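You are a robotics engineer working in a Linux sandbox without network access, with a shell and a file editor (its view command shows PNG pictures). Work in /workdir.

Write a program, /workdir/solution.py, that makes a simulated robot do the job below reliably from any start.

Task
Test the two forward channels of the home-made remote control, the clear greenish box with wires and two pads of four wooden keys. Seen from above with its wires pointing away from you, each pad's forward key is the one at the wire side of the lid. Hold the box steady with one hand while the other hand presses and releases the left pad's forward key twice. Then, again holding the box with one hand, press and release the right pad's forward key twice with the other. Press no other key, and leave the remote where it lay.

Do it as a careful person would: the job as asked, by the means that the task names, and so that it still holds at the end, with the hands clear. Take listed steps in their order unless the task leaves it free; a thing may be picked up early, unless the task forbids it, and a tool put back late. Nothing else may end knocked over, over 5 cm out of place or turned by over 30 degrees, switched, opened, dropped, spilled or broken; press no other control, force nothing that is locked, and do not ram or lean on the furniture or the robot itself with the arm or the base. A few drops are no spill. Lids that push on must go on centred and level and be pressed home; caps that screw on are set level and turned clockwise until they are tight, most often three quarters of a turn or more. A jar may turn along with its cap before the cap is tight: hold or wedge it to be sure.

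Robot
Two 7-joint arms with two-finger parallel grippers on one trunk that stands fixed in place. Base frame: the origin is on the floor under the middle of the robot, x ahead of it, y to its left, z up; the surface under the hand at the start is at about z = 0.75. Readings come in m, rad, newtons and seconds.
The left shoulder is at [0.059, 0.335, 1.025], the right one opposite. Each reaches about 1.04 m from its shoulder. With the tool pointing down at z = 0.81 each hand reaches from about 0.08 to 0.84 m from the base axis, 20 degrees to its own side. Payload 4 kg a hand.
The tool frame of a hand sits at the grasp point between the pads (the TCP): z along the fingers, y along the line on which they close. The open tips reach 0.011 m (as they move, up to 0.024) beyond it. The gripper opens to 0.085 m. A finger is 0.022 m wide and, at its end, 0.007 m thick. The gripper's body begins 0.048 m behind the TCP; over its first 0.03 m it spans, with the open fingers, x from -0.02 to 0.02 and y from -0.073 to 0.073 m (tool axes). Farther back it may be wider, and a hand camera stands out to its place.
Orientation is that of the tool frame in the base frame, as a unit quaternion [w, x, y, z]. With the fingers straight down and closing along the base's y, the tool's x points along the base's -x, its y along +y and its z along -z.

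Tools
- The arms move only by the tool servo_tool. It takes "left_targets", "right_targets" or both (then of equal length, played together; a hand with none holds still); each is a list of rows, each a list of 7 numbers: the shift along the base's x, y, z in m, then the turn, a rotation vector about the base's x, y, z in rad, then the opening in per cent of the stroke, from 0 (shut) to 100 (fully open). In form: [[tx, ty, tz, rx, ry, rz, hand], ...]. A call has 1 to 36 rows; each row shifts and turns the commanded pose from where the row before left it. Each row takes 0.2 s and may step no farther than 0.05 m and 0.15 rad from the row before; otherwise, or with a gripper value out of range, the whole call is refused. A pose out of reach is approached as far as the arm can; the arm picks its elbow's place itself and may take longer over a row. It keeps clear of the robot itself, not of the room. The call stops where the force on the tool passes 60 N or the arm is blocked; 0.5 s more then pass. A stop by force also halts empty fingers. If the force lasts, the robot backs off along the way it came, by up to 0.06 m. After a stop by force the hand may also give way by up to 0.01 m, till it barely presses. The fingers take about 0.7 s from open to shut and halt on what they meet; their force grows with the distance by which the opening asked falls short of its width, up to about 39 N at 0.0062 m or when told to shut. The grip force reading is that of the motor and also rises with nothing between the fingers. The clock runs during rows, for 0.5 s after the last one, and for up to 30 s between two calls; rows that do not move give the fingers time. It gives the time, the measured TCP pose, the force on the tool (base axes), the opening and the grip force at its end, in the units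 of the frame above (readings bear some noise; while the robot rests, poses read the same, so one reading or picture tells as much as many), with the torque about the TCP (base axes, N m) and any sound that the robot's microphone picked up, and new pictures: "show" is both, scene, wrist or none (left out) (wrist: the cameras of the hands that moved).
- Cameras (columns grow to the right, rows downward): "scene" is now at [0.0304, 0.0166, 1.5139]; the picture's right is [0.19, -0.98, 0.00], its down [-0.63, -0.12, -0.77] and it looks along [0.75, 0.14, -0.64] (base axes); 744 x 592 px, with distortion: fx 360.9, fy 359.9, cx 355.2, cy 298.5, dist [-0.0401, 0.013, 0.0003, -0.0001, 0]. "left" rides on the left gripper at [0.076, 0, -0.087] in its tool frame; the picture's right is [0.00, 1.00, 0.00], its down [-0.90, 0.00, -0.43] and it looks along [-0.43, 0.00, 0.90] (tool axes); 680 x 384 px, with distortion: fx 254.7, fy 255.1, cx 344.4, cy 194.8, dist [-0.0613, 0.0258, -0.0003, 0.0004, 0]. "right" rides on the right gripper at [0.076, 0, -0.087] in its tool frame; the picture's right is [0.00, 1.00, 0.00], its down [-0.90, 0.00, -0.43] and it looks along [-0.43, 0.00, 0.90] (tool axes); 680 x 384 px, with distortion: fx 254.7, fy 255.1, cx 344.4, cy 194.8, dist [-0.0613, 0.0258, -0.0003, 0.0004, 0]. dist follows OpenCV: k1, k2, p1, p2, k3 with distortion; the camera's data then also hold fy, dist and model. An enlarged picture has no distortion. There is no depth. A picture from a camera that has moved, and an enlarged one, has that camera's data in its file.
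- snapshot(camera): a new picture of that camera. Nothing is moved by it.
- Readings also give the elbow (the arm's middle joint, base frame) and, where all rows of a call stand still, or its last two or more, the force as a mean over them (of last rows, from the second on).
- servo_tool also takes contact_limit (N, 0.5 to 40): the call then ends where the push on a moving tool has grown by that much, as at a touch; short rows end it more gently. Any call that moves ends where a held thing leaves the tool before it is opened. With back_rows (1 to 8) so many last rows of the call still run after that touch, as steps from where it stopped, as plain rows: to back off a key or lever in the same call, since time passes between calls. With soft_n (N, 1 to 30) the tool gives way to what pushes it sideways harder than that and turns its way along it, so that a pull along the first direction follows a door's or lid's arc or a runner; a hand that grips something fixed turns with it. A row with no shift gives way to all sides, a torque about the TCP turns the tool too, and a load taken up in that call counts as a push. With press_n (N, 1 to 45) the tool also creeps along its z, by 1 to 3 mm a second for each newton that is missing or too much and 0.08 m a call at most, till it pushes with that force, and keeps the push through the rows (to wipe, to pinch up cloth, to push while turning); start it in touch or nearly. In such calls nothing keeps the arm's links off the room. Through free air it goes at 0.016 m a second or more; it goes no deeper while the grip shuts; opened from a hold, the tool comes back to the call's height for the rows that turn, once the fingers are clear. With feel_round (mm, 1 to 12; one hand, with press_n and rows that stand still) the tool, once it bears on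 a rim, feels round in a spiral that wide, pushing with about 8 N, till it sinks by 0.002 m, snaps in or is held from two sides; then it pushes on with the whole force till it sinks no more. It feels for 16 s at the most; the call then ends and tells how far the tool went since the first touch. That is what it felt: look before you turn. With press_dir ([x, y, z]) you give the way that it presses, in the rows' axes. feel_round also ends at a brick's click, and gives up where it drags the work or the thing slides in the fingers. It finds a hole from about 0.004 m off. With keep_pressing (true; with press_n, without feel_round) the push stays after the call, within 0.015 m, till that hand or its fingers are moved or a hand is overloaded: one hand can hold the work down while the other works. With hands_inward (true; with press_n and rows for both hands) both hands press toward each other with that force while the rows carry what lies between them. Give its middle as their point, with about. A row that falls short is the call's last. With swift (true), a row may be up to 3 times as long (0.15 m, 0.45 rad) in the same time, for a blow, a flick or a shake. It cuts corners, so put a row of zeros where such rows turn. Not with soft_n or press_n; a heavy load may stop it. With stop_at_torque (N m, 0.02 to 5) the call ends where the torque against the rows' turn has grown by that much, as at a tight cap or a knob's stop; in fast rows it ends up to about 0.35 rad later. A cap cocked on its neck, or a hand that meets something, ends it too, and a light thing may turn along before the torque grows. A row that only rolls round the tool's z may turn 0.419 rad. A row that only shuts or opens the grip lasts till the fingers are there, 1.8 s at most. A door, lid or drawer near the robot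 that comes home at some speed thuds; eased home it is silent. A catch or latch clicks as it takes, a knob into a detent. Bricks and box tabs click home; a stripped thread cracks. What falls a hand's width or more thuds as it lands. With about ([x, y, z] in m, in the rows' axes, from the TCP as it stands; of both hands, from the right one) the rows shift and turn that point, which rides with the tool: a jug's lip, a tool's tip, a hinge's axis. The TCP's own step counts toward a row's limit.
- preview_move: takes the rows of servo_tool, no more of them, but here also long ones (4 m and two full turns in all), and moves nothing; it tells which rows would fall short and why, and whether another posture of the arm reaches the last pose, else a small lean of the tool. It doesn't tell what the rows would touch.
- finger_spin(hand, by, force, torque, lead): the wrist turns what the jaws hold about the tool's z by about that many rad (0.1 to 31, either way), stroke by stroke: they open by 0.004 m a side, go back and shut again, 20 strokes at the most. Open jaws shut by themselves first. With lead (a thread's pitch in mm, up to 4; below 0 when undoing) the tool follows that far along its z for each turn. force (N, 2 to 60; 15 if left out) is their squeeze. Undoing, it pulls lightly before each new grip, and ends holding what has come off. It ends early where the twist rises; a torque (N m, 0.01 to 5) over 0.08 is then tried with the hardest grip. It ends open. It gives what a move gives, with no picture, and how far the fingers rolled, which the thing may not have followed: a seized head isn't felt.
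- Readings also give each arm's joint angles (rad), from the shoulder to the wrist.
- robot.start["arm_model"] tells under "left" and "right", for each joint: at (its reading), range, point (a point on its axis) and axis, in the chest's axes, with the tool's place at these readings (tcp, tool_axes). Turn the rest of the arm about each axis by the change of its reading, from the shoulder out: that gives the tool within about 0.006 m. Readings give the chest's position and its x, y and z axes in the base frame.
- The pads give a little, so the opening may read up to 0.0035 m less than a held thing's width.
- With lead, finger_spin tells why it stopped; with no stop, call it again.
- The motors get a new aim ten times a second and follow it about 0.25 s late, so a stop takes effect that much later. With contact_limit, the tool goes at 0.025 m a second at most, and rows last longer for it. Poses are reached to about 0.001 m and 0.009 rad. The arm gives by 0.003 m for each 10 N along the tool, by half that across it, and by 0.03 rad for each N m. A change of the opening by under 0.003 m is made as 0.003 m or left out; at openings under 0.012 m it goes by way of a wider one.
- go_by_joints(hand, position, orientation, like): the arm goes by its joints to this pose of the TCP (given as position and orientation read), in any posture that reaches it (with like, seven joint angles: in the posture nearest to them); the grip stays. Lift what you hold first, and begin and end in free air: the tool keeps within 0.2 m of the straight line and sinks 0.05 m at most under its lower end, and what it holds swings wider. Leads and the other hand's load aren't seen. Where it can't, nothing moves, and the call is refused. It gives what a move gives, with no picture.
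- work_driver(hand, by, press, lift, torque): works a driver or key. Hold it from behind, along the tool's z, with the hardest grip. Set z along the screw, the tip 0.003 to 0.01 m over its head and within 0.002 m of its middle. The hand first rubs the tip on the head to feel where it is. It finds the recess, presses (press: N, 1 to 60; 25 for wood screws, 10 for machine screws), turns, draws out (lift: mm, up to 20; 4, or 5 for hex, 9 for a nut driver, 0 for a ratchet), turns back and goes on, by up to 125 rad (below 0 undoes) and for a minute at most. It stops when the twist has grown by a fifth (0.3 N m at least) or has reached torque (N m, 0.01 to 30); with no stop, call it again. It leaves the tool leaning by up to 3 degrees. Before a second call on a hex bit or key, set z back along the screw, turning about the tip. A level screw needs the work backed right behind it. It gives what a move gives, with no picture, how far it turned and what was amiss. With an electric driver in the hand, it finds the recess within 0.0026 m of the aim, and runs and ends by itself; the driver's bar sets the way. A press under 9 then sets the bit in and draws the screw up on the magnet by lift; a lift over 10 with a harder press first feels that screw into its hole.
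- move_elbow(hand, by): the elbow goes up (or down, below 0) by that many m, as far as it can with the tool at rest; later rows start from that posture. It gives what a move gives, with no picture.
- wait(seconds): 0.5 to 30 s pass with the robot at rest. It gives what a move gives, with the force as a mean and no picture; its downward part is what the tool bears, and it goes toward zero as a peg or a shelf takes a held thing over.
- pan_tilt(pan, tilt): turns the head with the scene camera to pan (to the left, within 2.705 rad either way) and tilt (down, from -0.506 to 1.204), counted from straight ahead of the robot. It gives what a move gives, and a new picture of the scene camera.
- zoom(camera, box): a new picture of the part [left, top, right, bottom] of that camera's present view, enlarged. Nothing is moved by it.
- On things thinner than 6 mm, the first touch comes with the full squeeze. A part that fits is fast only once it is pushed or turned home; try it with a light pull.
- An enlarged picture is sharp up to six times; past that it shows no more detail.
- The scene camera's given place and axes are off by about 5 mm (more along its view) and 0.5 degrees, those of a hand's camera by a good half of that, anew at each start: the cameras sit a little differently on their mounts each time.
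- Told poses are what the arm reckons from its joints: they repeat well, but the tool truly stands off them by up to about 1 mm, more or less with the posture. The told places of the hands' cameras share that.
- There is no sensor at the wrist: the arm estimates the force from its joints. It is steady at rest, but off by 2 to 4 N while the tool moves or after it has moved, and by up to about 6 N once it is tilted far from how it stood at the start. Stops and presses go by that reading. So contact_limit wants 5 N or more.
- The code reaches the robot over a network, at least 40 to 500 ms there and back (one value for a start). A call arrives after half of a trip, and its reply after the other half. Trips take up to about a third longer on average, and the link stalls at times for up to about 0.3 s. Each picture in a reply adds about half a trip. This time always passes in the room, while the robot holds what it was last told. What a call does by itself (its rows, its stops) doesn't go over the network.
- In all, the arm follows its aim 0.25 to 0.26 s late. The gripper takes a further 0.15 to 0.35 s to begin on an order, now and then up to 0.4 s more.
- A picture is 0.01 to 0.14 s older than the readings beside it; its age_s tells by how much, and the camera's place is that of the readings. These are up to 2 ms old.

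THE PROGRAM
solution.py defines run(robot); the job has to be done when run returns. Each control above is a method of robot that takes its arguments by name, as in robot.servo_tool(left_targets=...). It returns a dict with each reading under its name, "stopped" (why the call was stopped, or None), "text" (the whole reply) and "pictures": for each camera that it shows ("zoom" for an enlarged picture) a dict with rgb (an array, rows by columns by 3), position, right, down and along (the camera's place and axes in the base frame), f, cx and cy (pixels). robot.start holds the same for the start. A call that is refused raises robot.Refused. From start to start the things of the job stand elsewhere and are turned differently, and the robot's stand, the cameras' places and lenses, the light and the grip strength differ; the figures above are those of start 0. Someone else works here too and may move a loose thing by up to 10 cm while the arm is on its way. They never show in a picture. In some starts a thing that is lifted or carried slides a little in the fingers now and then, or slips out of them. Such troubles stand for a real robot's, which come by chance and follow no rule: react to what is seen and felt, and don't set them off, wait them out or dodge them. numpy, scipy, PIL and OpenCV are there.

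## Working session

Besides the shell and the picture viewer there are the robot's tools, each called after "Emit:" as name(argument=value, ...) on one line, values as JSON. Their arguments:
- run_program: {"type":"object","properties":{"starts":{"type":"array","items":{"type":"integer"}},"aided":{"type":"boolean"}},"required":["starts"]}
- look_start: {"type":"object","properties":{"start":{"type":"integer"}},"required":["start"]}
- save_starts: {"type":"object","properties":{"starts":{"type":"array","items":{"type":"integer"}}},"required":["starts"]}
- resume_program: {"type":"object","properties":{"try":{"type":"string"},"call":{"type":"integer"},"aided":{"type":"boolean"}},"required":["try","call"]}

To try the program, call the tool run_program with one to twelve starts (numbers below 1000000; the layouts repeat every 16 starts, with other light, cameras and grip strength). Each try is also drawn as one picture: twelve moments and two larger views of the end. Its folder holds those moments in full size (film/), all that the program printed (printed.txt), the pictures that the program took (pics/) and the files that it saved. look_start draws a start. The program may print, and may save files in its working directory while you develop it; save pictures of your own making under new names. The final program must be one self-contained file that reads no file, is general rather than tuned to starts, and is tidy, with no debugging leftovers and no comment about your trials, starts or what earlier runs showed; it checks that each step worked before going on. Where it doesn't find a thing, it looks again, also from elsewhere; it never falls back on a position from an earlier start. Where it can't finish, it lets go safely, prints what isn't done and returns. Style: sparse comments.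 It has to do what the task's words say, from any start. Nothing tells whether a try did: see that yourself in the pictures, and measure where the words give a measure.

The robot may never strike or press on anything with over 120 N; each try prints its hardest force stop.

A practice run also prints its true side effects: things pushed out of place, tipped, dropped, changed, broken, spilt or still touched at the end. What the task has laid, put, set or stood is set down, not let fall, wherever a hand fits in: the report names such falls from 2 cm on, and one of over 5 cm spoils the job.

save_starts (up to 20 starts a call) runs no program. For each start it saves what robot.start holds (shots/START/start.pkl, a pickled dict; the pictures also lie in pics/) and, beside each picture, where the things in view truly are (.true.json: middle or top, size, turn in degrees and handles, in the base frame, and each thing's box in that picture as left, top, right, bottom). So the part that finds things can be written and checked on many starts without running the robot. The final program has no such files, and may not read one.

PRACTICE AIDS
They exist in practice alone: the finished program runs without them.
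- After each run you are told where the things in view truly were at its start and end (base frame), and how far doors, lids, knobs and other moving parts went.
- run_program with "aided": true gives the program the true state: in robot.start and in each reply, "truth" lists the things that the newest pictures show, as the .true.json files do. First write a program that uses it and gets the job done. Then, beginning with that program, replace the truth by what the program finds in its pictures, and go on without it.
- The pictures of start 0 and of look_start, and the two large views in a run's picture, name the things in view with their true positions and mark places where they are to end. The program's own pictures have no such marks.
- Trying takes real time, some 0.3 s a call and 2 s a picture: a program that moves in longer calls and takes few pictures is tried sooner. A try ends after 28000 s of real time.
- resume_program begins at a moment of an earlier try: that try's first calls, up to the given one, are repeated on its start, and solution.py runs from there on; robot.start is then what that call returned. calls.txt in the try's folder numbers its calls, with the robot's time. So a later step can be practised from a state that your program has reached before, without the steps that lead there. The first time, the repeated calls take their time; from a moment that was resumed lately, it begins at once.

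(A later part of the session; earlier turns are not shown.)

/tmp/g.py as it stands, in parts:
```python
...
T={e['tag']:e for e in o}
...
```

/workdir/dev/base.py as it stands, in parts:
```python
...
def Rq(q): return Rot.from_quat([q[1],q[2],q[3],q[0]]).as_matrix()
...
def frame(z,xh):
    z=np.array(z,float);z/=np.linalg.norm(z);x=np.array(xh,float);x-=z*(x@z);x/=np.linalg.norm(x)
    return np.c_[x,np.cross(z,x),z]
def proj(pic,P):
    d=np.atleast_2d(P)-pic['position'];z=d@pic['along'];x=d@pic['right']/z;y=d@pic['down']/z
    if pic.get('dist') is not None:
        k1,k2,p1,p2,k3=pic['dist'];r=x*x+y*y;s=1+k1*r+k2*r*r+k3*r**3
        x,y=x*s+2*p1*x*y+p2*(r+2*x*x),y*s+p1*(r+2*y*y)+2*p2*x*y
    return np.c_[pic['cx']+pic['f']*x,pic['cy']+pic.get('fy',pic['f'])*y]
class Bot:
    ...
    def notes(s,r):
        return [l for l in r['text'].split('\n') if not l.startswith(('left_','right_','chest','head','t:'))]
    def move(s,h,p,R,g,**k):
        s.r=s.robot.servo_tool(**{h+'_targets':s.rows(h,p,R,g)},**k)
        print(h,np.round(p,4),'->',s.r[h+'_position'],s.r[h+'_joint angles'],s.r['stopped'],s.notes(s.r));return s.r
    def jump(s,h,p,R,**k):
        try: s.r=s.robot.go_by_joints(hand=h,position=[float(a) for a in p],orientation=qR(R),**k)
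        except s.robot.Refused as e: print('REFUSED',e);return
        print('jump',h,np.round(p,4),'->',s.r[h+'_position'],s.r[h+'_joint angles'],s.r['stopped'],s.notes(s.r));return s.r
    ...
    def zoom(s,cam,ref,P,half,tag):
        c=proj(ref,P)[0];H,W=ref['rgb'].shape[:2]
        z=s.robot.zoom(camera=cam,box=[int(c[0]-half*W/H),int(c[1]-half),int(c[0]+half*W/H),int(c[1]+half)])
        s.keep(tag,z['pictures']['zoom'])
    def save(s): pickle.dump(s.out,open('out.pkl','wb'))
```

View /tmp/a.png

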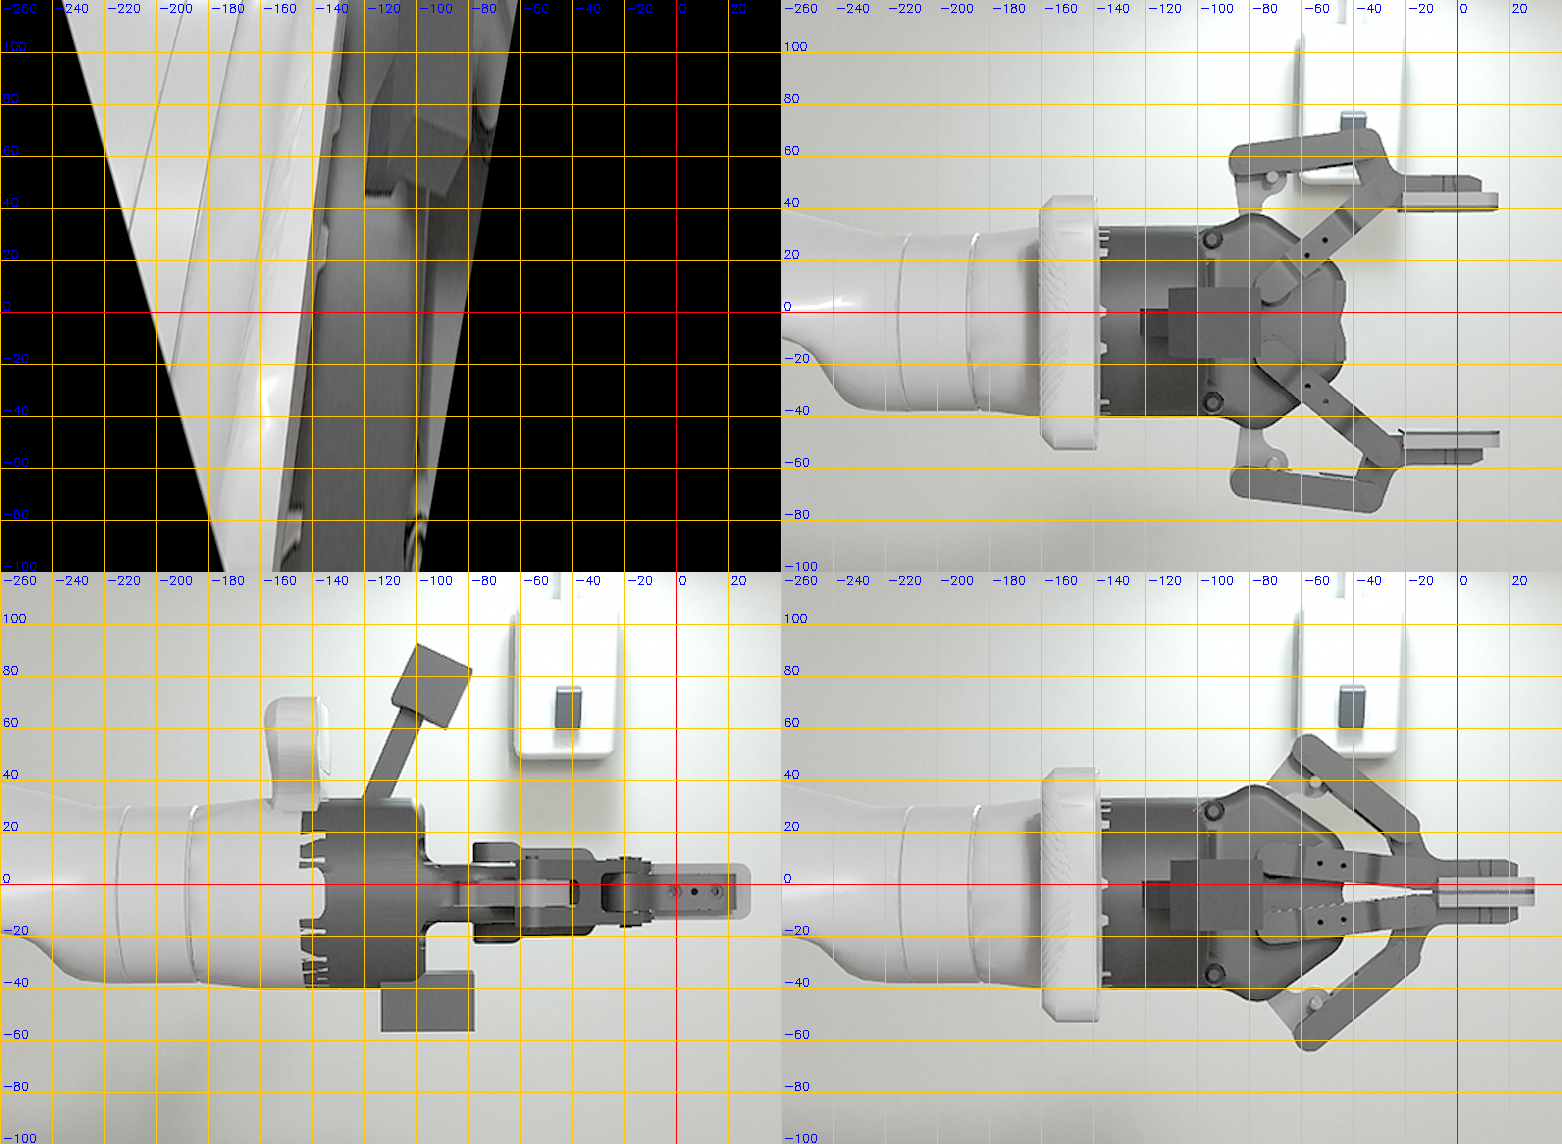

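View /tmp/b.png

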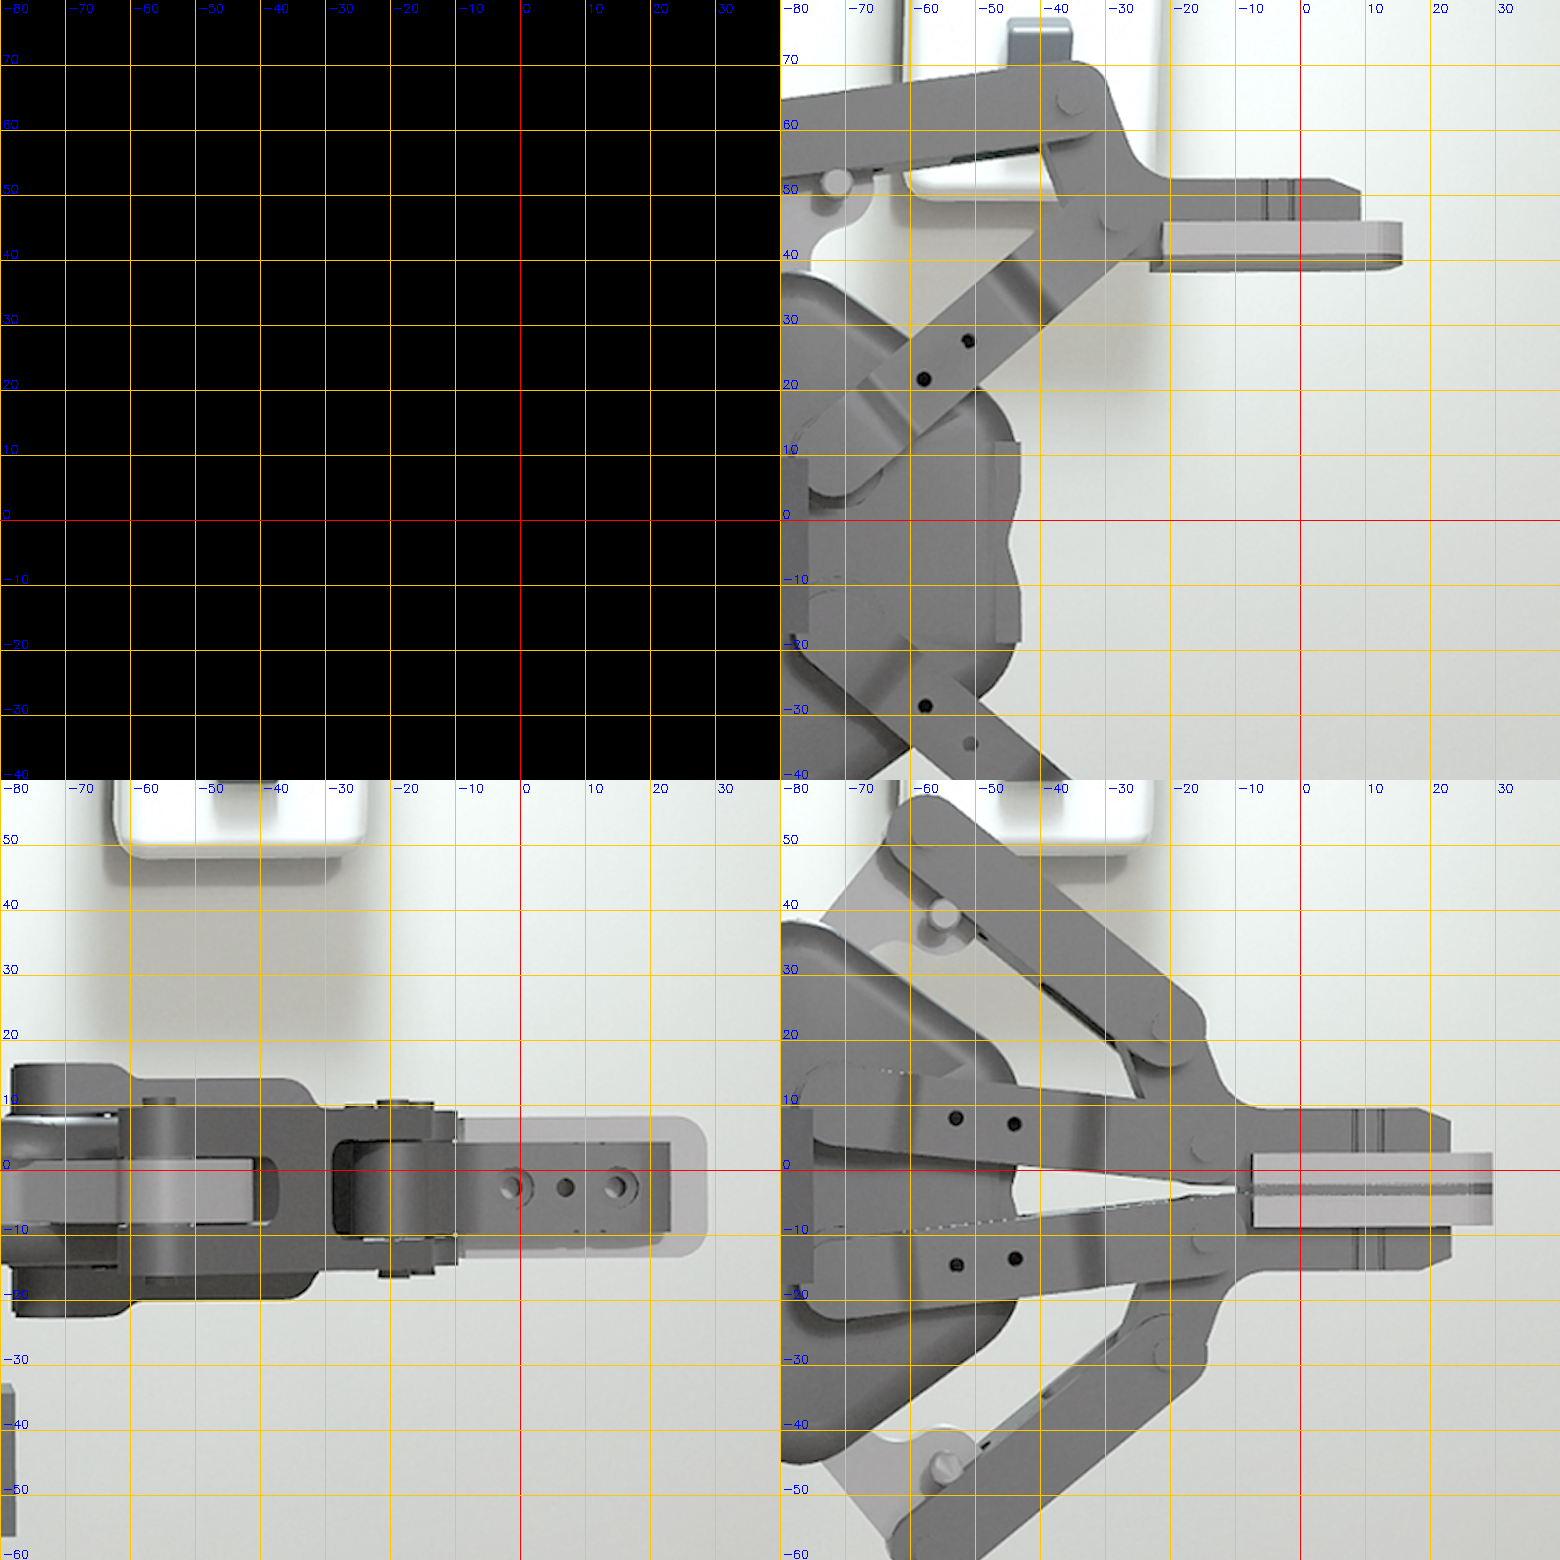

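```bash
cd /workdir; cat dev/base.py - > solution.py <<'E'
def lean(az,el):
    az,el=np.radians([az,el]);b=np.array([np.cos(az)*np.cos(el),np.sin(az)*np.cos(el),np.sin(el)])
    return frame(-b,[0,0,1])
def run(robot):
    b=Bot(robot)
    tr={t['name']:t for t in robot.start['truth']}
    c=np.array(tr['remote control']['centre']);print(tr['remote control'])
    b.jump('left',[0.62,0.25,0.95],lean(170,50))
    b.jump('right',[0.62,-0.25,0.95],lean(190,50))
    b.move('left',[0.65,0.05,0.9],lean(150,50),0)
    b.move('right',[0.65,-0.05,0.9],lean(210,50),0)
    p=robot.preview_move(left_targets=[[0,-0.01,0,0,0,0,0]]*12);print(p)
    p=robot.preview_move(left_targets=[[0,0,0,0,0,-0.05,0]]*24)
    print(p['text'])
    p=robot.preview_move(left_targets=[[0,0,0,0,0,0.05,0]]*24)
    print(p['text'])
    for i in range(3):
        b.r=robot.servo_tool(left_targets=[[0,0,0,0,0,0,0]]*2);print(b.r['left_position'],b.r['left_orientation'],b.r['left_wrist_force'])
    b.move('left',[0.62,0.25,0.95],lean(170,50),100)
    key=np.array(tr['left pad forward key']['centre'])
    R=lean(195,50)
    tip=R@[-0.011,0,0.024]
    r=b.move('right',key-tip+[0,0,0.04],R,0,show='wrist')
    r=b.move('right',key-tip+[0,0,0.005],R,0,show='wrist');ref=r['pictures']['right']
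    for i in range(12):
        b.r=r=robot.servo_tool(right_targets=[[0,0,-0.001,0,0,0,0],[0]*7,[0]*7],show='wrist')
        k=[t for t in r['truth'] if 'forward' in t['name'] or 'flag' in t['name']]
        print(np.round(np.array(r['right_position'])+tip-key,4),r['right_wrist_force'],[(t['name'],t['now']) for t in k],b.notes(r),[a for a in r if 'sound' in a or 'mean' in a])
    print(r['text'])
    b.zoom('right',r['pictures']['right'],key,60,'x')
    for i in range(6):
        b.r=r=robot.servo_tool(right_targets=[[0,0,0.002,0,0,0,0],[0]*7,[0]*7],show='wrist')
        k=[t for t in r['truth'] if 'forward' in t['name'] or 'flag' in t['name']]
        print(np.round(np.array(r['right_position'])+tip-key,4),r['right_wrist_force'],[(t['name'],t['now']) for t in k],b.notes(r))
    r=b.move('right',key-tip+[0,0,0.06],R,0,show='wrist')
    b.save()
E
```

```text
(no output)
```

Emit:
run_program(starts=[0], aided=true)

```text
start 0: the program ran to its end; ended at 64 s after 33 calls; force stops 0; side effects: none; picture: runs/004_start0/film.png
truly, at the start (base frame, m): remote control middle [0.747, -0.103, 0.76], turned 99.0 degrees; left pad forward key middle [0.733, -0.137, 0.775], slid to -0.0 (shut 0.0, open 0.002); right pad forward key middle [0.721, -0.071, 0.775], slid to -0.0 (shut 0.0, open 0.002); green and black wire middle [0.597, -0.075, 0.753]; blue and red wire middle [0.598, -0.074, 0.753]; blue and red wire middle [0.631, -0.087, 0.753]; green and black wire middle [0.633, -0.087, 0.754]; far small motor middle [0.654, -0.105, 0.758], turned -82.0 degrees; far gear motor middle [0.642, -0.087, 0.755], turned -91.0 degrees; near gear motor middle [0.687, -0.02, 0.755], turned -60.0 degrees; near small motor middle [0.694, -0.04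, 0.758], turned -78.0 degrees; left pad outer key middle [0.748, -0.149, 0.775], slid to -0.0 (shut 0.0, open 0.002); craft stick offcut middle [0.725, 0.352, 0.751], turned 10.0 degrees; craft stick middle [0.79, 0.235, 0.751], turned -87.0 degrees; left pad inner key middle [0.745, -0.122, 0.775], slid to -0.0 (shut 0.0, open 0.002); left pad reverse key middle [0.759, -0.133, 0.775], slid to -0.0 (shut 0.0, open 0.002)
truly, at the end (base frame, m): remote control middle [0.748, -0.102, 0.76], turned 99.0 degrees; left pad forward key middle [0.734, -0.137, 0.775], slid to -0.0 (shut 0.0, open 0.002); right pad forward key middle [0.722, -0.071, 0.775], slid to -0.0 (shut 0.0, open 0.002); left pad outer key middle [0.749, -0.149, 0.775], slid to -0.0 (shut 0.0, open 0.002); left pad inner key middle [0.746, -0.121, 0.775], slid to -0.0 (shut 0.0, open 0.002); left pad reverse key middle [0.761, -0.133, 0.775], slid to -0.0 (shut 0.0, open 0.002); remote control lid middle [0.75, -0.103, 0.77], turned to -0.0 degrees (shut 0.0, open 125.0); right pad inner key middle [0.738, -0.081, 0.775], slid to -0.0 (shut 0.0, open 0.002); right pad inner switch plunger middle [0.738, -0.081, 0.764], slid to -0.0 (shut 0.0, open 0.001); right pad reverse key middle [0.75, -0.067, 0.775], slid to -0.0 (shut 0.0, open 0.002); lithium cell middle [0.77, -0.099, 0.759], turned 99.0 degrees; right pad outer key middle [0.734, -0.057, 0.775], slid to -0.0 (shut 0.0, open 0.002); far small motor middle [0.654, -0.105, 0.758], turned -82.0 degrees; far gear motor middle [0.642, -0.087, 0.755], turned -91.0 degrees; near small motor middle [0.694, -0.04, 0.758], turned -78.0 degrees; near small motor flag middle [0.699, -0.039, 0.758], turned to -0.0 degrees (shut 0.0, open 360.0)
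truly, parts that move: left pad forward key slides from 0 (shut) to 2 (open) mm: -0 at the start, -0 to 1.5 on the way, -0 at the end; right pad forward key slides from 0 (shut) to 2 (open) mm: -0 at the start, -0 to -0 on the way, -0 at the end; left pad outer key slides from 0 (shut) to 2 (open) mm: -0 at the start, -0 to -0 on the way, -0 at the end; left pad inner key slides from 0 (shut) to 2 (open) mm: -0 at the start, -0 to -0 on the way, -0 at the end; left pad reverse key slides from 0 (shut) to 2 (open) mm: -0 at the start, -0 to -0 on the way, -0 at the end; remote control lid turns from 0 (shut) to 125 (open) degrees: -0 at the start, -0 to -0 on the way, -0 at the end; right pad inner key slides from 0 (shut) to 2 (open) mm: -0 at the start, -0 to -0 on the way, -0 at the end; right pad reverse key slides from 0 (shut) to 2 (open) mm: -0 at the start, -0 to -0 on the way, -0 at the end
 -0.0)] ["right joints allow a turn about the tool's z of: [5.76, -5.934]"] ['left_mean force', 'right_mean force']
t: 50.5
left_position: [0.6195, 0.2501, 0.9492]
left_orientation: [0.028, 0.936, -0.082, 0.342]
left_wrist_force: [-0.4, -4.7, -0.4]
left_mean force: [-0.32, -4.56, -0.41]
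left_moment: [0.5, -0.38, 0.36]
left_opening: 0.0851
left_finger_force: 0.0
left_joint angles: [0.154, 0.372, 0.037, 2.025, -0.724, 0.061, 0.759]
left_elbow: [0.2122, 0.3119, 1.4169]
right_position: [0.7267, -0.1377, 0.8005]
right_orientation: [-0.045, 0.93, 0.123, 0.343]
right_wrist_force: [-1.1, 1.3, 13.8]
right_mean force: [-1.25, 1.24, 13.94]
right_moment: [-0.43, 0.33, -0.13]
right_opening: 0.0
right_finger_force: 29.0
right_joint angles: [0.169, 0.878, -0.187, 1.688, -0.775, -0.18, 0.841]
right_elbow: [0.3791, -0.2809, 1.294]
right joints allow a turn about the tool's z of: [5.76, -5.934]
chest position: [-0.0004, 0.0002, 1.0249]
chest axes: [[1.0, 0.0, 0.0003], [0.0, 1.0, 0.0], [-0.0003, 0.0, 1.0]]
head pan, tilt: [0.19, 0.696]
[0.0008 0.0014 0.0002] [0.0, 1.6, 11.6] [('left pad forward key', 0.0015), ('right pad forward key', -0.0), ('near small motor flag', -0.0)] ["right joints allow a turn about the tool's z of: [5.76, -5.934]"]
[0.0009 0.0015 0.0003] [1.0, 2.2, 9.0] [('left pad forward key', 0.0015), ('right pad forward key', -0.0), ('near small motor flag', -0.0)] ["right joints allow a turn about the tool's z of: [5.76, -5.934]"]
[0.0008 0.0014 0.0005] [2.0, 3.3, 6.6] [('left pad forward key', 0.0015), ('right pad forward key', -0.0), ('near small motor flag', -0.0)] ["right joints allow a turn about the tool's z of: [5.76, -5.934]"]
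[-0.0002  0.0007  0.0007] [2.8, 2.1, 4.2] [('left pad forward key', 0.0014), ('right pad forward key', -0.0), ('near small motor flag', -0.0)] ["right joints allow a turn about the tool's z of: [5.76, -5.934]", 'heard: click, click']
[-0.0009  0.001   0.002 ] [2.0, 1.4, 2.6] [('left pad forward key', 0.0001), ('right pad forward key', -0.0), ('near small motor flag', -0.0)] ["right joints allow a turn about the tool's z of: [5.934, -5.934]"]
[-0.0006  0.0008  0.0043] [2.8, 2.2, 2.0] [('left pad forward key', -0.0), ('right pad forward key', -0.0), ('near small motor flag', -0.0)] ["right joints allow a turn about the tool's z of: [5.934, -5.934]"]
right [ 0.7262 -0.1388  0.8605] -> [0.7259, -0.1392, 0.8603] [0.312, 0.747, 0.047, 1.679, -0.857, 0.019, 0.824] None ["right joints allow a turn about the tool's z of: [4.363, -4.538]"]
```

```bash
cd /workdir; cat runs/004_start0/printed.txt
```

```text
{'name': 'remote control', 'centre': [0.747, -0.103, 0.76], 'size': [0.099, 0.074, 0.019], 'yaw': 99.0, 'tilt': 0, 'foot_top_z': [0.75, 0.769]}
jump left [0.62 0.25 0.95] -> [0.6198, 0.25, 0.9499] [0.164, 0.37, 0.056, 2.023, -0.812, 0.079, 0.848] None []
jump right [ 0.62 -0.25  0.95] -> [0.6202, -0.2503, 0.9501] [0.171, 0.37, 0.063, 2.021, -0.766, 0.077, 0.796] None []
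left [0.65 0.05 0.9 ] -> [0.6505, 0.0504, 0.9002] [0.353, 0.618, -0.073, 1.785, -0.735, 0.061, 0.84] None ["left joints allow a turn about the tool's z of: [4.189, -4.538]"]
right [ 0.65 -0.05  0.9 ] -> [0.6495, -0.0511, 0.9004] [0.342, 0.616, -0.087, 1.787, -0.688, 0.054, 0.805] None ["right joints allow a turn about the tool's z of: [4.538, -4.189]"]
{'stopped': None, 'text': 'every row is in reach', 'every row is in reach': '', 'truth': [{'name': 'remote control', 'centre': [0.747, -0.103, 0.76], 'size': [0.099, 0.074, 0.019], 'yaw': 99.0, 'tilt': 0, 'foot_top_z': [0.75, 0.769]}, {'name': 'left pad forward key', 'centre': [0.733, -0.137, 0.775], 'moves': 'slides', 'axis': [0.0, 0.0, -1.0], 'now': -0.0, 'shut_open': [0.0, 0.002]}, {'name': 'right pad forward key', 'centre': [0.721, -0.071, 0.775], 'moves': 'slides', 'axis': [0.0, 0.0, -1.0], 'now': -0.0, 'shut_open': [0.0, 0.002]}, {'name': 'far gear motor', 'centre': [0.642, -0.087, 0.755], 'size': [0.012, 0.034, 0.01], 'yaw': -91.0, 'tilt': 0, 'foot_top_z': [0.75, 0.76]}, {'name': 'near small motor', 'centre': [0.694, -0.04, 0.758], 'size': [0.02, 0.038, 0.016], 'yaw': -78.0, 'tilt': 0, 'foot_top_z': [0.75, 0.766]}, {'name': 'green and black wire', 'centre': [0.633, -0.087, 0.754], 'corners': [[0.715, -0.107, 0.762], [0.677, -0.043, 0.758], [0.585, -0.069, 0.753], [0.594, -0.111, 0.752]], 'top_z': 0.762}, {'name': 'blue and red wire', 'centre': [0.631, -0.087, 0.753], 'corners': [[0.715, -0.109, 0.762], [0.673, -0.028, 0.755], [0.581, -0.07, 0.753], [0.595, -0.115, 0.752]], 'top_z': 0.762}, {'name': 'far small motor', 'centre': [0.654, -0.105, 0.758], 'size': [0.02, 0.038, 0.016], 'yaw': -82.0, 'tilt': 0, 'foot_top_z': [0.75, 0.766]}, {'name': 'near gear motor', 'centre': [0.687, -0.02, 0.755], 'size': [0.012, 0.034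, 0.01], 'yaw': -60.0, 'tilt': 0, 'foot_top_z': [0.75, 0.76]}, {'name': 'right pad inner key', 'centre': [0.737, -0.082, 0.775], 'moves': 'slides', 'axis': [0.0, 0.0, -1.0], 'now': -0.0, 'shut_open': [0.0, 0.002]}, {'name': 'blue and red wire', 'centre': [0.598, -0.074, 0.753], 'corners': [[0.714, -0.103, 0.762], [0.524, -0.05, 0.751], [0.521, -0.074, 0.751], [0.714, -0.103, 0.762]], 'top_z': 0.762}, {'name': 'green and black wire', 'centre': [0.597, -0.075, 0.753], 'corners': [[0.714, -0.1, 0.762], [0.524, -0.048, 0.751], [0.516, -0.071, 0.751], [0.714, -0.1, 0.762]], 'top_z': 0.762}, {'name': 'remote control lid', 'centre': [0.749, -0.103, 0.77], 'handles': [[0.713, -0.106, 0.77]], 'moves': 'turns', 'axis': [-0.16, 0.99, 0.0], 'pivot': [0.784, -0.098, 0.764], 'now': -0.0, 'shut_open': [0.0, 125.0]}, {'name': 'left pad inner key', 'centre': [0.745, -0.122, 0.775], 'moves': 'slides', 'axis': [0.0, 0.0, -1.0], 'now': -0.0, 'shut_open': [0.0, 0.002]}, {'name': 'left pad reverse key', 'centre': [0.759, -0.133, 0.775], 'moves': 'slides', 'axis': [0.0, 0.0, -1.0], 'now': -0.0, 'shut_open': [0.0, 0.002]}, {'name': 'left pad outer key', 'centre': [0.748, -0.149, 0.775], 'moves': 'slides', 'axis': [0.0, 0.0, -1.0], 'now': -0.0, 'shut_open': [0.0, 0.002]}], 'pictures': {}}
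every row is in reach
every row is in reach
[0.6507, 0.0498, 0.9002] [0.091, 0.908, -0.241, 0.331] [0.7, -3.7, 0.5]
[0.6506, 0.0497, 0.9] [0.091, 0.908, -0.241, 0.331] [0.7, -3.7, 0.5]
[0.6506, 0.0497, 0.9] [0.091, 0.908, -0.241, 0.331] [0.7, -3.7, 0.4]
left [0.62 0.25 0.95] -> [0.6197, 0.2506, 0.9494] [0.126, 0.372, 0.009, 2.025, -0.723, 0.061, 0.771] None ["left joints allow a turn about the tool's z of: [4.363, -4.363]"]
right [ 0.7262 -0.1388  0.8405] -> [0.7272, -0.139, 0.8414] [0.281, 0.784, 0.0, 1.674, -0.737, -0.014, 0.721] None ["right joints allow a turn about the tool's z of: [4.712, -4.712]"]
right [ 0.7262 -0.1388  0.8055] -> [0.7255, -0.138, 0.8049] [0.19, 0.862, -0.152, 1.686, -0.801, -0.147, 0.848] None ["right joints allow a turn about the tool's z of: [5.934, -5.934]"]
[-0.0004  0.0007  0.0034] [1.2, 2.0, 2.8] [('left pad forward key', -0.0), ('right pad forward key', -0.0), ('near small motor flag', -0.0)] ["right joints allow a turn about the tool's z of: [5.934, -5.934]"] ['left_mean force', 'right_mean force']
[-0.0005  0.0006  0.0026] [1.9, 2.7, 2.7] [('left pad forward key', -0.0), ('right pad forward key', -0.0), ('near small motor flag', -0.0)] ["right joints allow a turn about the tool's z of: [5.934, -5.934]"] ['left_mean force', 'right_mean force']
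[-0.0004  0.0008  0.0014] [0.8, 2.1, 4.2] [('left pad forward key', 0.0007), ('right pad forward key', -0.0), ('near small motor flag', -0.0)] ["right joints allow a turn about the tool's z of: [5.934, -5.934]"] ['left_mean force', 'right_mean force']
[-0.0005  0.0009  0.0008] [1.1, 2.4, 4.4] [('left pad forward key', 0.0014), ('right pad forward key', -0.0), ('near small motor flag', -0.0)] ["right joints allow a turn about the tool's z of: [5.76, -5.934]", 'heard: click, click'] ['left_mean force', 'right_mean force']
[-0.0005  0.0009  0.0006] [0.9, 2.3, 5.4] [('left pad forward key', 0.0015), ('right pad forward key', -0.0), ('near small motor flag', -0.0)] ["right joints allow a turn about the tool's z of: [5.76, -5.934]"] ['left_mean force', 'right_mean force']
[-0.0005  0.0009  0.0005] [0.4, 2.0, 6.9] [('left pad forward key', 0.0015), ('right pad forward key', -0.0), ('near small motor flag', -0.0)] ["right joints allow a turn about the tool's z of: [5.76, -5.934]"] ['left_mean force', 'right_mean force']
[-0.0005  0.0009  0.0004] [-0.1, 1.8, 8.2] [('left pad forward key', 0.0015), ('right pad forward key', -0.0), ('near small motor flag', -0.0)] ["right joints allow a turn about the tool's z of: [5.76, -5.934]"] ['left_mean force', 'right_mean force']
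[-0.0003  0.0009  0.0003] [-0.6, 1.6, 9.4] [('left pad forward key', 0.0015), ('right pad forward key', -0.0), ('near small motor flag', -0.0)] ["right joints allow a turn about the tool's z of: [5.76, -5.934]"] ['left_mean force', 'right_mean force']
[-0.0001  0.001   0.0003] [-1.1, 1.3, 10.8] [('left pad forward key', 0.0015), ('right pad forward key', -0.0), ('near small motor flag', -0.0)] ["right joints allow a turn about the tool's z of: [5.76, -5.934]"] ['left_mean force', 'right_mean force']
[0.0001 0.0009 0.0001] [-1.7, 1.2, 12.0] [('left pad forward key', 0.0015), ('right pad forward key', -0.0), ('near small motor flag', -0.0)] ["right joints allow a turn about the tool's z of: [5.76, -5.934]"] ['left_mean force', 'right_mean force']
[0.0003 0.001  0.    ] [-0.6, 1.4, 12.7] [('left pad forward key', 0.0015), ('right pad forward key', -0.0), ('near small motor flag', -0.0)] ["right joints allow a turn about the tool's z of: [5.76, -5.934]"] ['left_mean force', 'right_mean force']
[0.0005 0.0011 0.    ] [-1.1, 1.3, 13.8] [('left pad forward key', 0.0015), ('right pad forward key', -0.0), ('near small motor flag', -0.0)] ["right joints allow a turn about the tool's z of: [5.76, -5.934]"] ['left_mean force', 'right_mean force']
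t: 50.5
left_position: [0.6195, 0.2501, 0.9492]
left_orientation: [0.028, 0.936, -0.082, 0.342]
left_wrist_force: [-0.4, -4.7, -0.4]
left_mean force: [-0.32, -4.56, -0.41]
left_moment: [0.5, -0.38, 0.36]
left_opening: 0.0851
left_finger_force: 0.0
left_joint angles: [0.154, 0.372, 0.037, 2.025, -0.724, 0.061, 0.759]
left_elbow: [0.2122, 0.3119, 1.4169]
right_position: [0.7267, -0.1377, 0.8005]
right_orientation: [-0.045, 0.93, 0.123, 0.343]
right_wrist_force: [-1.1, 1.3, 13.8]
right_mean force: [-1.25, 1.24, 13.94]
right_moment: [-0.43, 0.33, -0.13]
right_opening: 0.0
right_finger_force: 29.0
right_joint angles: [0.169, 0.878, -0.187, 1.688, -0.775, -0.18, 0.841]
right_elbow: [0.3791, -0.2809, 1.294]
right joints allow a turn about the tool's z of: [5.76, -5.934]
chest position: [-0.0004, 0.0002, 1.0249]
chest axes: [[1.0, 0.0, 0.0003], [0.0, 1.0, 0.0], [-0.0003, 0.0, 1.0]]
head pan, tilt: [0.19, 0.696]
[0.0008 0.0014 0.0002] [0.0, 1.6, 11.6] [('left pad forward key', 0.0015), ('right pad forward key', -0.0), ('near small motor flag', -0.0)] ["right joints allow a turn about the tool's z of: [5.76, -5.934]"]
[0.0009 0.0015 0.0003] [1.0, 2.2, 9.0] [('left pad forward key', 0.0015), ('right pad forward key', -0.0), ('near small motor flag', -0.0)] ["right joints allow a turn about the tool's z of: [5.76, -5.934]"]
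[0.0008 0.0014 0.0005] [2.0, 3.3, 6.6] [('left pad forward key', 0.0015), ('right pad forward key', -0.0), ('near small motor flag', -0.0)] ["right joints allow a turn about the tool's z of: [5.76, -5.934]"]
[-0.0002  0.0007  0.0007] [2.8, 2.1, 4.2] [('left pad forward key', 0.0014), ('right pad forward key', -0.0), ('near small motor flag', -0.0)] ["right joints allow a turn about the tool's z of: [5.76, -5.934]", 'heard: click, click']
[-0.0009  0.001   0.002 ] [2.0, 1.4, 2.6] [('left pad forward key', 0.0001), ('right pad forward key', -0.0), ('near small motor flag', -0.0)] ["right joints allow a turn about the tool's z of: [5.934, -5.934]"]
[-0.0006  0.0008  0.0043] [2.8, 2.2, 2.0] [('left pad forward key', -0.0), ('right pad forward key', -0.0), ('near small motor flag', -0.0)] ["right joints allow a turn about the tool's z of: [5.934, -5.934]"]
right [ 0.7262 -0.1388  0.8605] -> [0.7259, -0.1392, 0.8603] [0.312, 0.747, 0.047, 1.679, -0.857, 0.019, 0.824] None ["right joints allow a turn about the tool's z of: [4.363, -4.538]"]
```

```bash
cd /workdir; cat > /tmp/g2.py <<'E'
exec(open('/tmp/g.py').read().split('for e in o:')[0])
ims=[T[t]['pic']['rgb'][:,:,::-1] for t in ('g0a0','g0a3')]
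im=np.hstack(ims);im=(255*(im/255.)**0.55).astype('u1')
for k,t in enumerate(('g0a0','g0a3')):
    e=T[t];p=np.array(e['r']['right_position']);R=Rq(e['r']['right_orientation'])
    off=-0.003*-e['pic']['down']+0.0045*R[:,2]
    for lo,hi in (((-54,-20,-118),(-30,20,-82)),):
        import itertools
        C=np.array(list(itertools.product(*zip(lo,hi))))/1000
        uv=proj(e['pic'],p+off+C@R.T)+[744*k,0]
        for i in range(8):
            for j in range(i):
                if bin(i^j).count('1')==1: cv2.line(im,tuple(uv[i].astype(int)),tuple(uv[j].astype(int)),(0,0,255),1)
cv2.imwrite('/tmp/a.png',im)
E
python3 /tmp/g2.py
cat > /tmp/pl.py <<'E'
import sys;sys.path.insert(0,'dev')
from base import *
from scipy import ndimage
def seg(Y,Z,a,b):
    a=np.array(a,float);d=np.array(b)-a
    t=np.clip(((Y-a[0])*d[0]+(Z-a[1])*d[1])/(d@d),0,1)
    return np.hypot(Y-a[0]-t*d[0],Z-a[1]-t*d[1])
def solid(X,Y,Z,gap):
    Y=abs(Y);A=abs(X);y=gap/2;z=np.sqrt(57.2**2-(y-5.5)**2)-57
    box=lambda x0,x1,y0,y1,z0,z1:(X>=x0)&(X<=x1)&(Y>=y0)&(Y<=y1)&(Z>=z0)&(Z<=z1)
    k=(y+24,z-26);d=(54+8*y/42.5,-62-24*y/42.5)
    m=box(-11,11,y,y+7.5,z-14,z+24)|box(-8,8,y,y+13.5,z-20,z+18)
    m|=(A<=14)&((seg(Y,Z,(y+7,z-20),k)<=8)|(seg(Y,Z,k,d)<=7.5)|(seg(Y,Z,d,(30,-84))<=8))
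    m|=(A<=18)&(seg(Y,Z,(13,-77),(y+7.5,z-20))<=7)
    m|=(A<=19)&(seg(Y,Z,(0,-85),(17,-85))<=26)|box(-16,16,0,26,-80,-48)
    m|=(np.hypot(X,Y)<=38)&(Z<=-100)|(np.hypot(X,Y)<=48)&(Z<=-250)
    m|=box(-55,-30,0,22,-119,-81)|box(30,73,0,47,-164,-137)
    a=(X-80)*.9+(Z+99)*.43;b=-(X-80)*.43+(Z+99)*.9
    m|=(abs(a)<=13)&(abs(b)<=13)&(Y<=13)|(a<0)&(a>-55)&(abs(b+2)<=6)&(Y<=7)
    return m
class Shape:
    lo=np.array([-100,-120,-330.]);h=2.5
    def __init__(s,gap):
        X,Y,Z=np.meshgrid(*[np.arange(a,b,s.h,dtype='f4') for a,b in zip(s.lo,(140,121,70))],indexing='ij',sparse=True)
        m=solid(X,Y,Z,gap)
        s.D=ndimage.distance_transform_edt(~m).astype('f4')*s.h
        I=np.argwhere(m&~ndimage.binary_erosion(m));P=I*s.h+s.lo
        cell=np.where(P[:,2:]>-40,4,np.where(P[:,2:]>-130,7,14))
        _,u=np.unique(np.c_[np.floor(P/cell),cell],axis=0,return_index=True)
        s.P=(P[u]/1000).astype('f4')
    def dist(s,P):
        I=np.clip(np.rint((P*1000-s.lo)/s.h).astype(int),0,np.array(s.D.shape)-1)
        return s.D[I[...,0],I[...,1],I[...,2]]/1000
def lean(az,el,roll=0):
    az,el=np.radians([az,el]);b=np.array([np.cos(az)*np.cos(el),np.sin(az)*np.cos(el),np.sin(el)])
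    return frame(-b,[-np.cos(az),-np.sin(az),0])@Rot.from_euler('z',roll,degrees=True).as_matrix()
t=time.time();G=Shape(74);C=Shape(0);print(time.time()-t,len(G.P),len(C.P))
SH={'left':np.array([0.059,0.335,1.025]),'right':np.array([0.059,-0.335,1.025])}
L=[(0.747,-0.103,99),(0.738,-0.174,165),(0.805,-0.005,3),(0.758,-0.026,-121),(0.711,-0.048,26),(0.789,0.164,136),(0.722,-0.104,22),(0.835,0.096,-110),(0.821,0.105,-109),(0.817,0.026,174),(0.802,-0.008,-65),(0.834,-0.106,-112),(0.779,-0.067,32),(0.712,-0.067,-133),(0.851,-0.03,66),(0.768,0.171,136)]
TIP=np.array([[x,y,0.024] for x in(-.011,.011) for y in (-.007,.007)])
for i,(x,y,yaw) in enumerate(L):
    B=Rot.from_euler('z',yaw,degrees=True).as_matrix();c=np.array([x,y,.75])
    res={}
    for h,o in (('left','right'),('right','left')):
        holds=[]
        for s in (1,-1):
            for el in (25,30,35,45,55,65,80):
                for u0 in (32,38):
                    R=lean(yaw+(0 if s>0 else 180),el);p=c+B@[s*u0/1000,0,.004]-R@[-.011,0,.015]
                    W=p-R[:,2]*.3095
                    if np.linalg.norm(W-SH[h])<.72 and (W[1]-y)*np.sign(SH[h][1])>-0.12: holds.append((s,el,u0,p,R,W))
        for kn,k in (('L',(-.032,.021,.026)),('R',(.0345,.022,.026))):
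            K=c+B@k;best=(-1,)
            for az in range(75,290,15):
                for el in (30,40,50,60,70):
                    for roll in (0,-30,30,-60,60):
                        R=lean(az,el,roll);T=TIP@R.T;low=T[T[:,2]<T[:,2].min()+1e-4].mean(0);p=K-low;W=p-R[:,2]*.3095
                        if np.linalg.norm(W-SH[o])>.72 or (W[1]-y)*np.sign(SH[o][1])<-0.05: continue
                        P=C.P@R.T+p
                        if P[C.P[:,2]<-0.0,2].min()<K[2]+.006: continue
                        for s,e,u0,ph,Rh,Wh in holds:
                            if np.linalg.norm(W-Wh)<.15 or (W[1]-Wh[1])*np.sign(SH[o][1])<0.05: continue
                            d=G.dist((P-ph)@Rh).min()
                            sc=min(d,.025)-abs(roll)*1e-5
                            if sc>best[0]: best=(sc,round(d*1000),'hold',s,e,u0,'press',az,el,roll)
            print(i,yaw,'holder',h,kn,best[1:])
print(time.time()-t)
E
python3 /tmp/pl.py
```

```text
0.2619774341583252 1962 2010
0 99 holder left L (45, 'hold', 1, 25, 32, 'press', 135, 70, 0)
0 99 holder left R (16, 'hold', 1, 25, 38, 'press', 225, 60, 60)
0 99 holder right L (9, 'hold', -1, 65, 38, 'press', 105, 40, -60)
0 99 holder right R (44, 'hold', -1, 65, 32, 'press', 90, 30, 0)
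1 165 holder left L (30, 'hold', 1, 25, 38, 'press', 150, 70, 0)
1 165 holder left R (15, 'hold', 1, 25, 38, 'press', 255, 70, 0)
1 165 holder right L (25, 'hold', 1, 25, 38, 'press', 105, 30, 0)
1 165 holder right R (11, 'hold', 1, 25, 38, 'press', 90, 50, -60)
2 3 holder left L (13, 'hold', -1, 25, 38, 'press', 270, 30, 30)
2 3 holder left R (25, 'hold', -1, 25, 38, 'press', 225, 50, 0)
2 3 holder right L (17, 'hold', -1, 25, 38, 'press', 120, 70, 30)
2 3 holder right R (34, 'hold', -1, 25, 32, 'press', 105, 30, 0)
3 -121 holder left L ()
3 -121 holder left R ()
3 -121 holder right L (53, 'hold', 1, 25, 32, 'press', 105, 30, 0)
3 -121 holder right R (14, 'hold', 1, 25, 38, 'press', 120, 30, 0)
4 26 holder left L (0, 'hold', -1, 65, 32, 'press', 210, 30, 0)
4 26 holder left R (20, 'hold', -1, 45, 38, 'press', 270, 50, 60)
4 26 holder right L (17, 'hold', -1, 25, 38, 'press', 135, 70, 30)
4 26 holder right R (51, 'hold', -1, 25, 32, 'press', 90, 30, 0)
5 136 holder left L (36, 'hold', 1, 25, 32, 'press', 180, 50, 0)
5 136 holder left R (14, 'hold', 1, 25, 38, 'press', 255, 50, 60)
5 136 holder right L ()
5 136 holder right R ()
6 22 holder left L (10, 'hold', -1, 30, 38, 'press', 285, 50, 0)
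6 22 holder left R (32, 'hold', -1, 30, 32, 'press', 270, 40, 0)
6 22 holder right L (17, 'hold', -1, 25, 38, 'press', 135, 70, 30)
6 22 holder right R (51, 'hold', -1, 25, 32, 'press', 90, 30, 0)
7 -110 holder left L ()
7 -110 holder left R ()
7 -110 holder right L (53, 'hold', 1, 25, 32, 'press', 120, 30, 0)
7 -110 holder right R (14, 'hold', 1, 25, 38, 'press', 135, 30, 0)
8 -109 holder left L ()
8 -109 holder left R ()
8 -109 holder right L (53, 'hold', 1, 25, 32, 'press', 120, 30, 0)
8 -109 holder right R (14, 'hold', 1, 25, 38, 'press', 135, 30, 0)
9 174 holder left L (29, 'hold', 1, 25, 32, 'press', 195, 60, 0)
9 174 holder left R (12, 'hold', 1, 25, 38, 'press', 255, 60, 0)
9 174 holder right L (34, 'hold', 1, 25, 32, 'press', 120, 50, 0)
9 174 holder right R (10, 'hold', 1, 25, 38, 'press', 105, 40, -60)
10 -65 holder left L (16, 'hold', -1, 25, 38, 'press', 210, 30, 30)
10 -65 holder left R (30, 'hold', -1, 25, 32, 'press', 165, 50, 0)
10 -65 holder right L ()
10 -65 holder right R ()
11 -112 holder left L ()
11 -112 holder left R ()
11 -112 holder right L (53, 'hold', 1, 25, 32, 'press', 120, 30, 0)
11 -112 holder right R (14, 'hold', 1, 25, 38, 'press', 120, 30, -30)
12 32 holder left L ()
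12 32 holder left R ()
12 32 holder right L (16, 'hold', -1, 25, 38, 'press', 105, 60, -30)
12 32 holder right R (49, 'hold', -1, 25, 32, 'press', 105, 30, 0)
13 -133 holder left L ()
13 -133 holder left R ()
13 -133 holder right L (53, 'hold', 1, 25, 32, 'press', 90, 30, 0)
13 -133 holder right R (14, 'hold', 1, 25, 38, 'press', 105, 30, 0)
14 66 holder left L ()
14 66 holder left R ()
14 66 holder right L (16, 'hold', -1, 25, 38, 'press', 135, 60, -30)
14 66 holder right R (53, 'hold', -1, 25, 32, 'press', 105, 30, 0)
15 136 holder left L (36, 'hold', 1, 25, 32, 'press', 180, 50, 0)
15 136 holder left R (14, 'hold', 1, 25, 38, 'press', 255, 50, 60)
15 136 holder right L ()
15 136 holder right R ()
5.905460834503174
```

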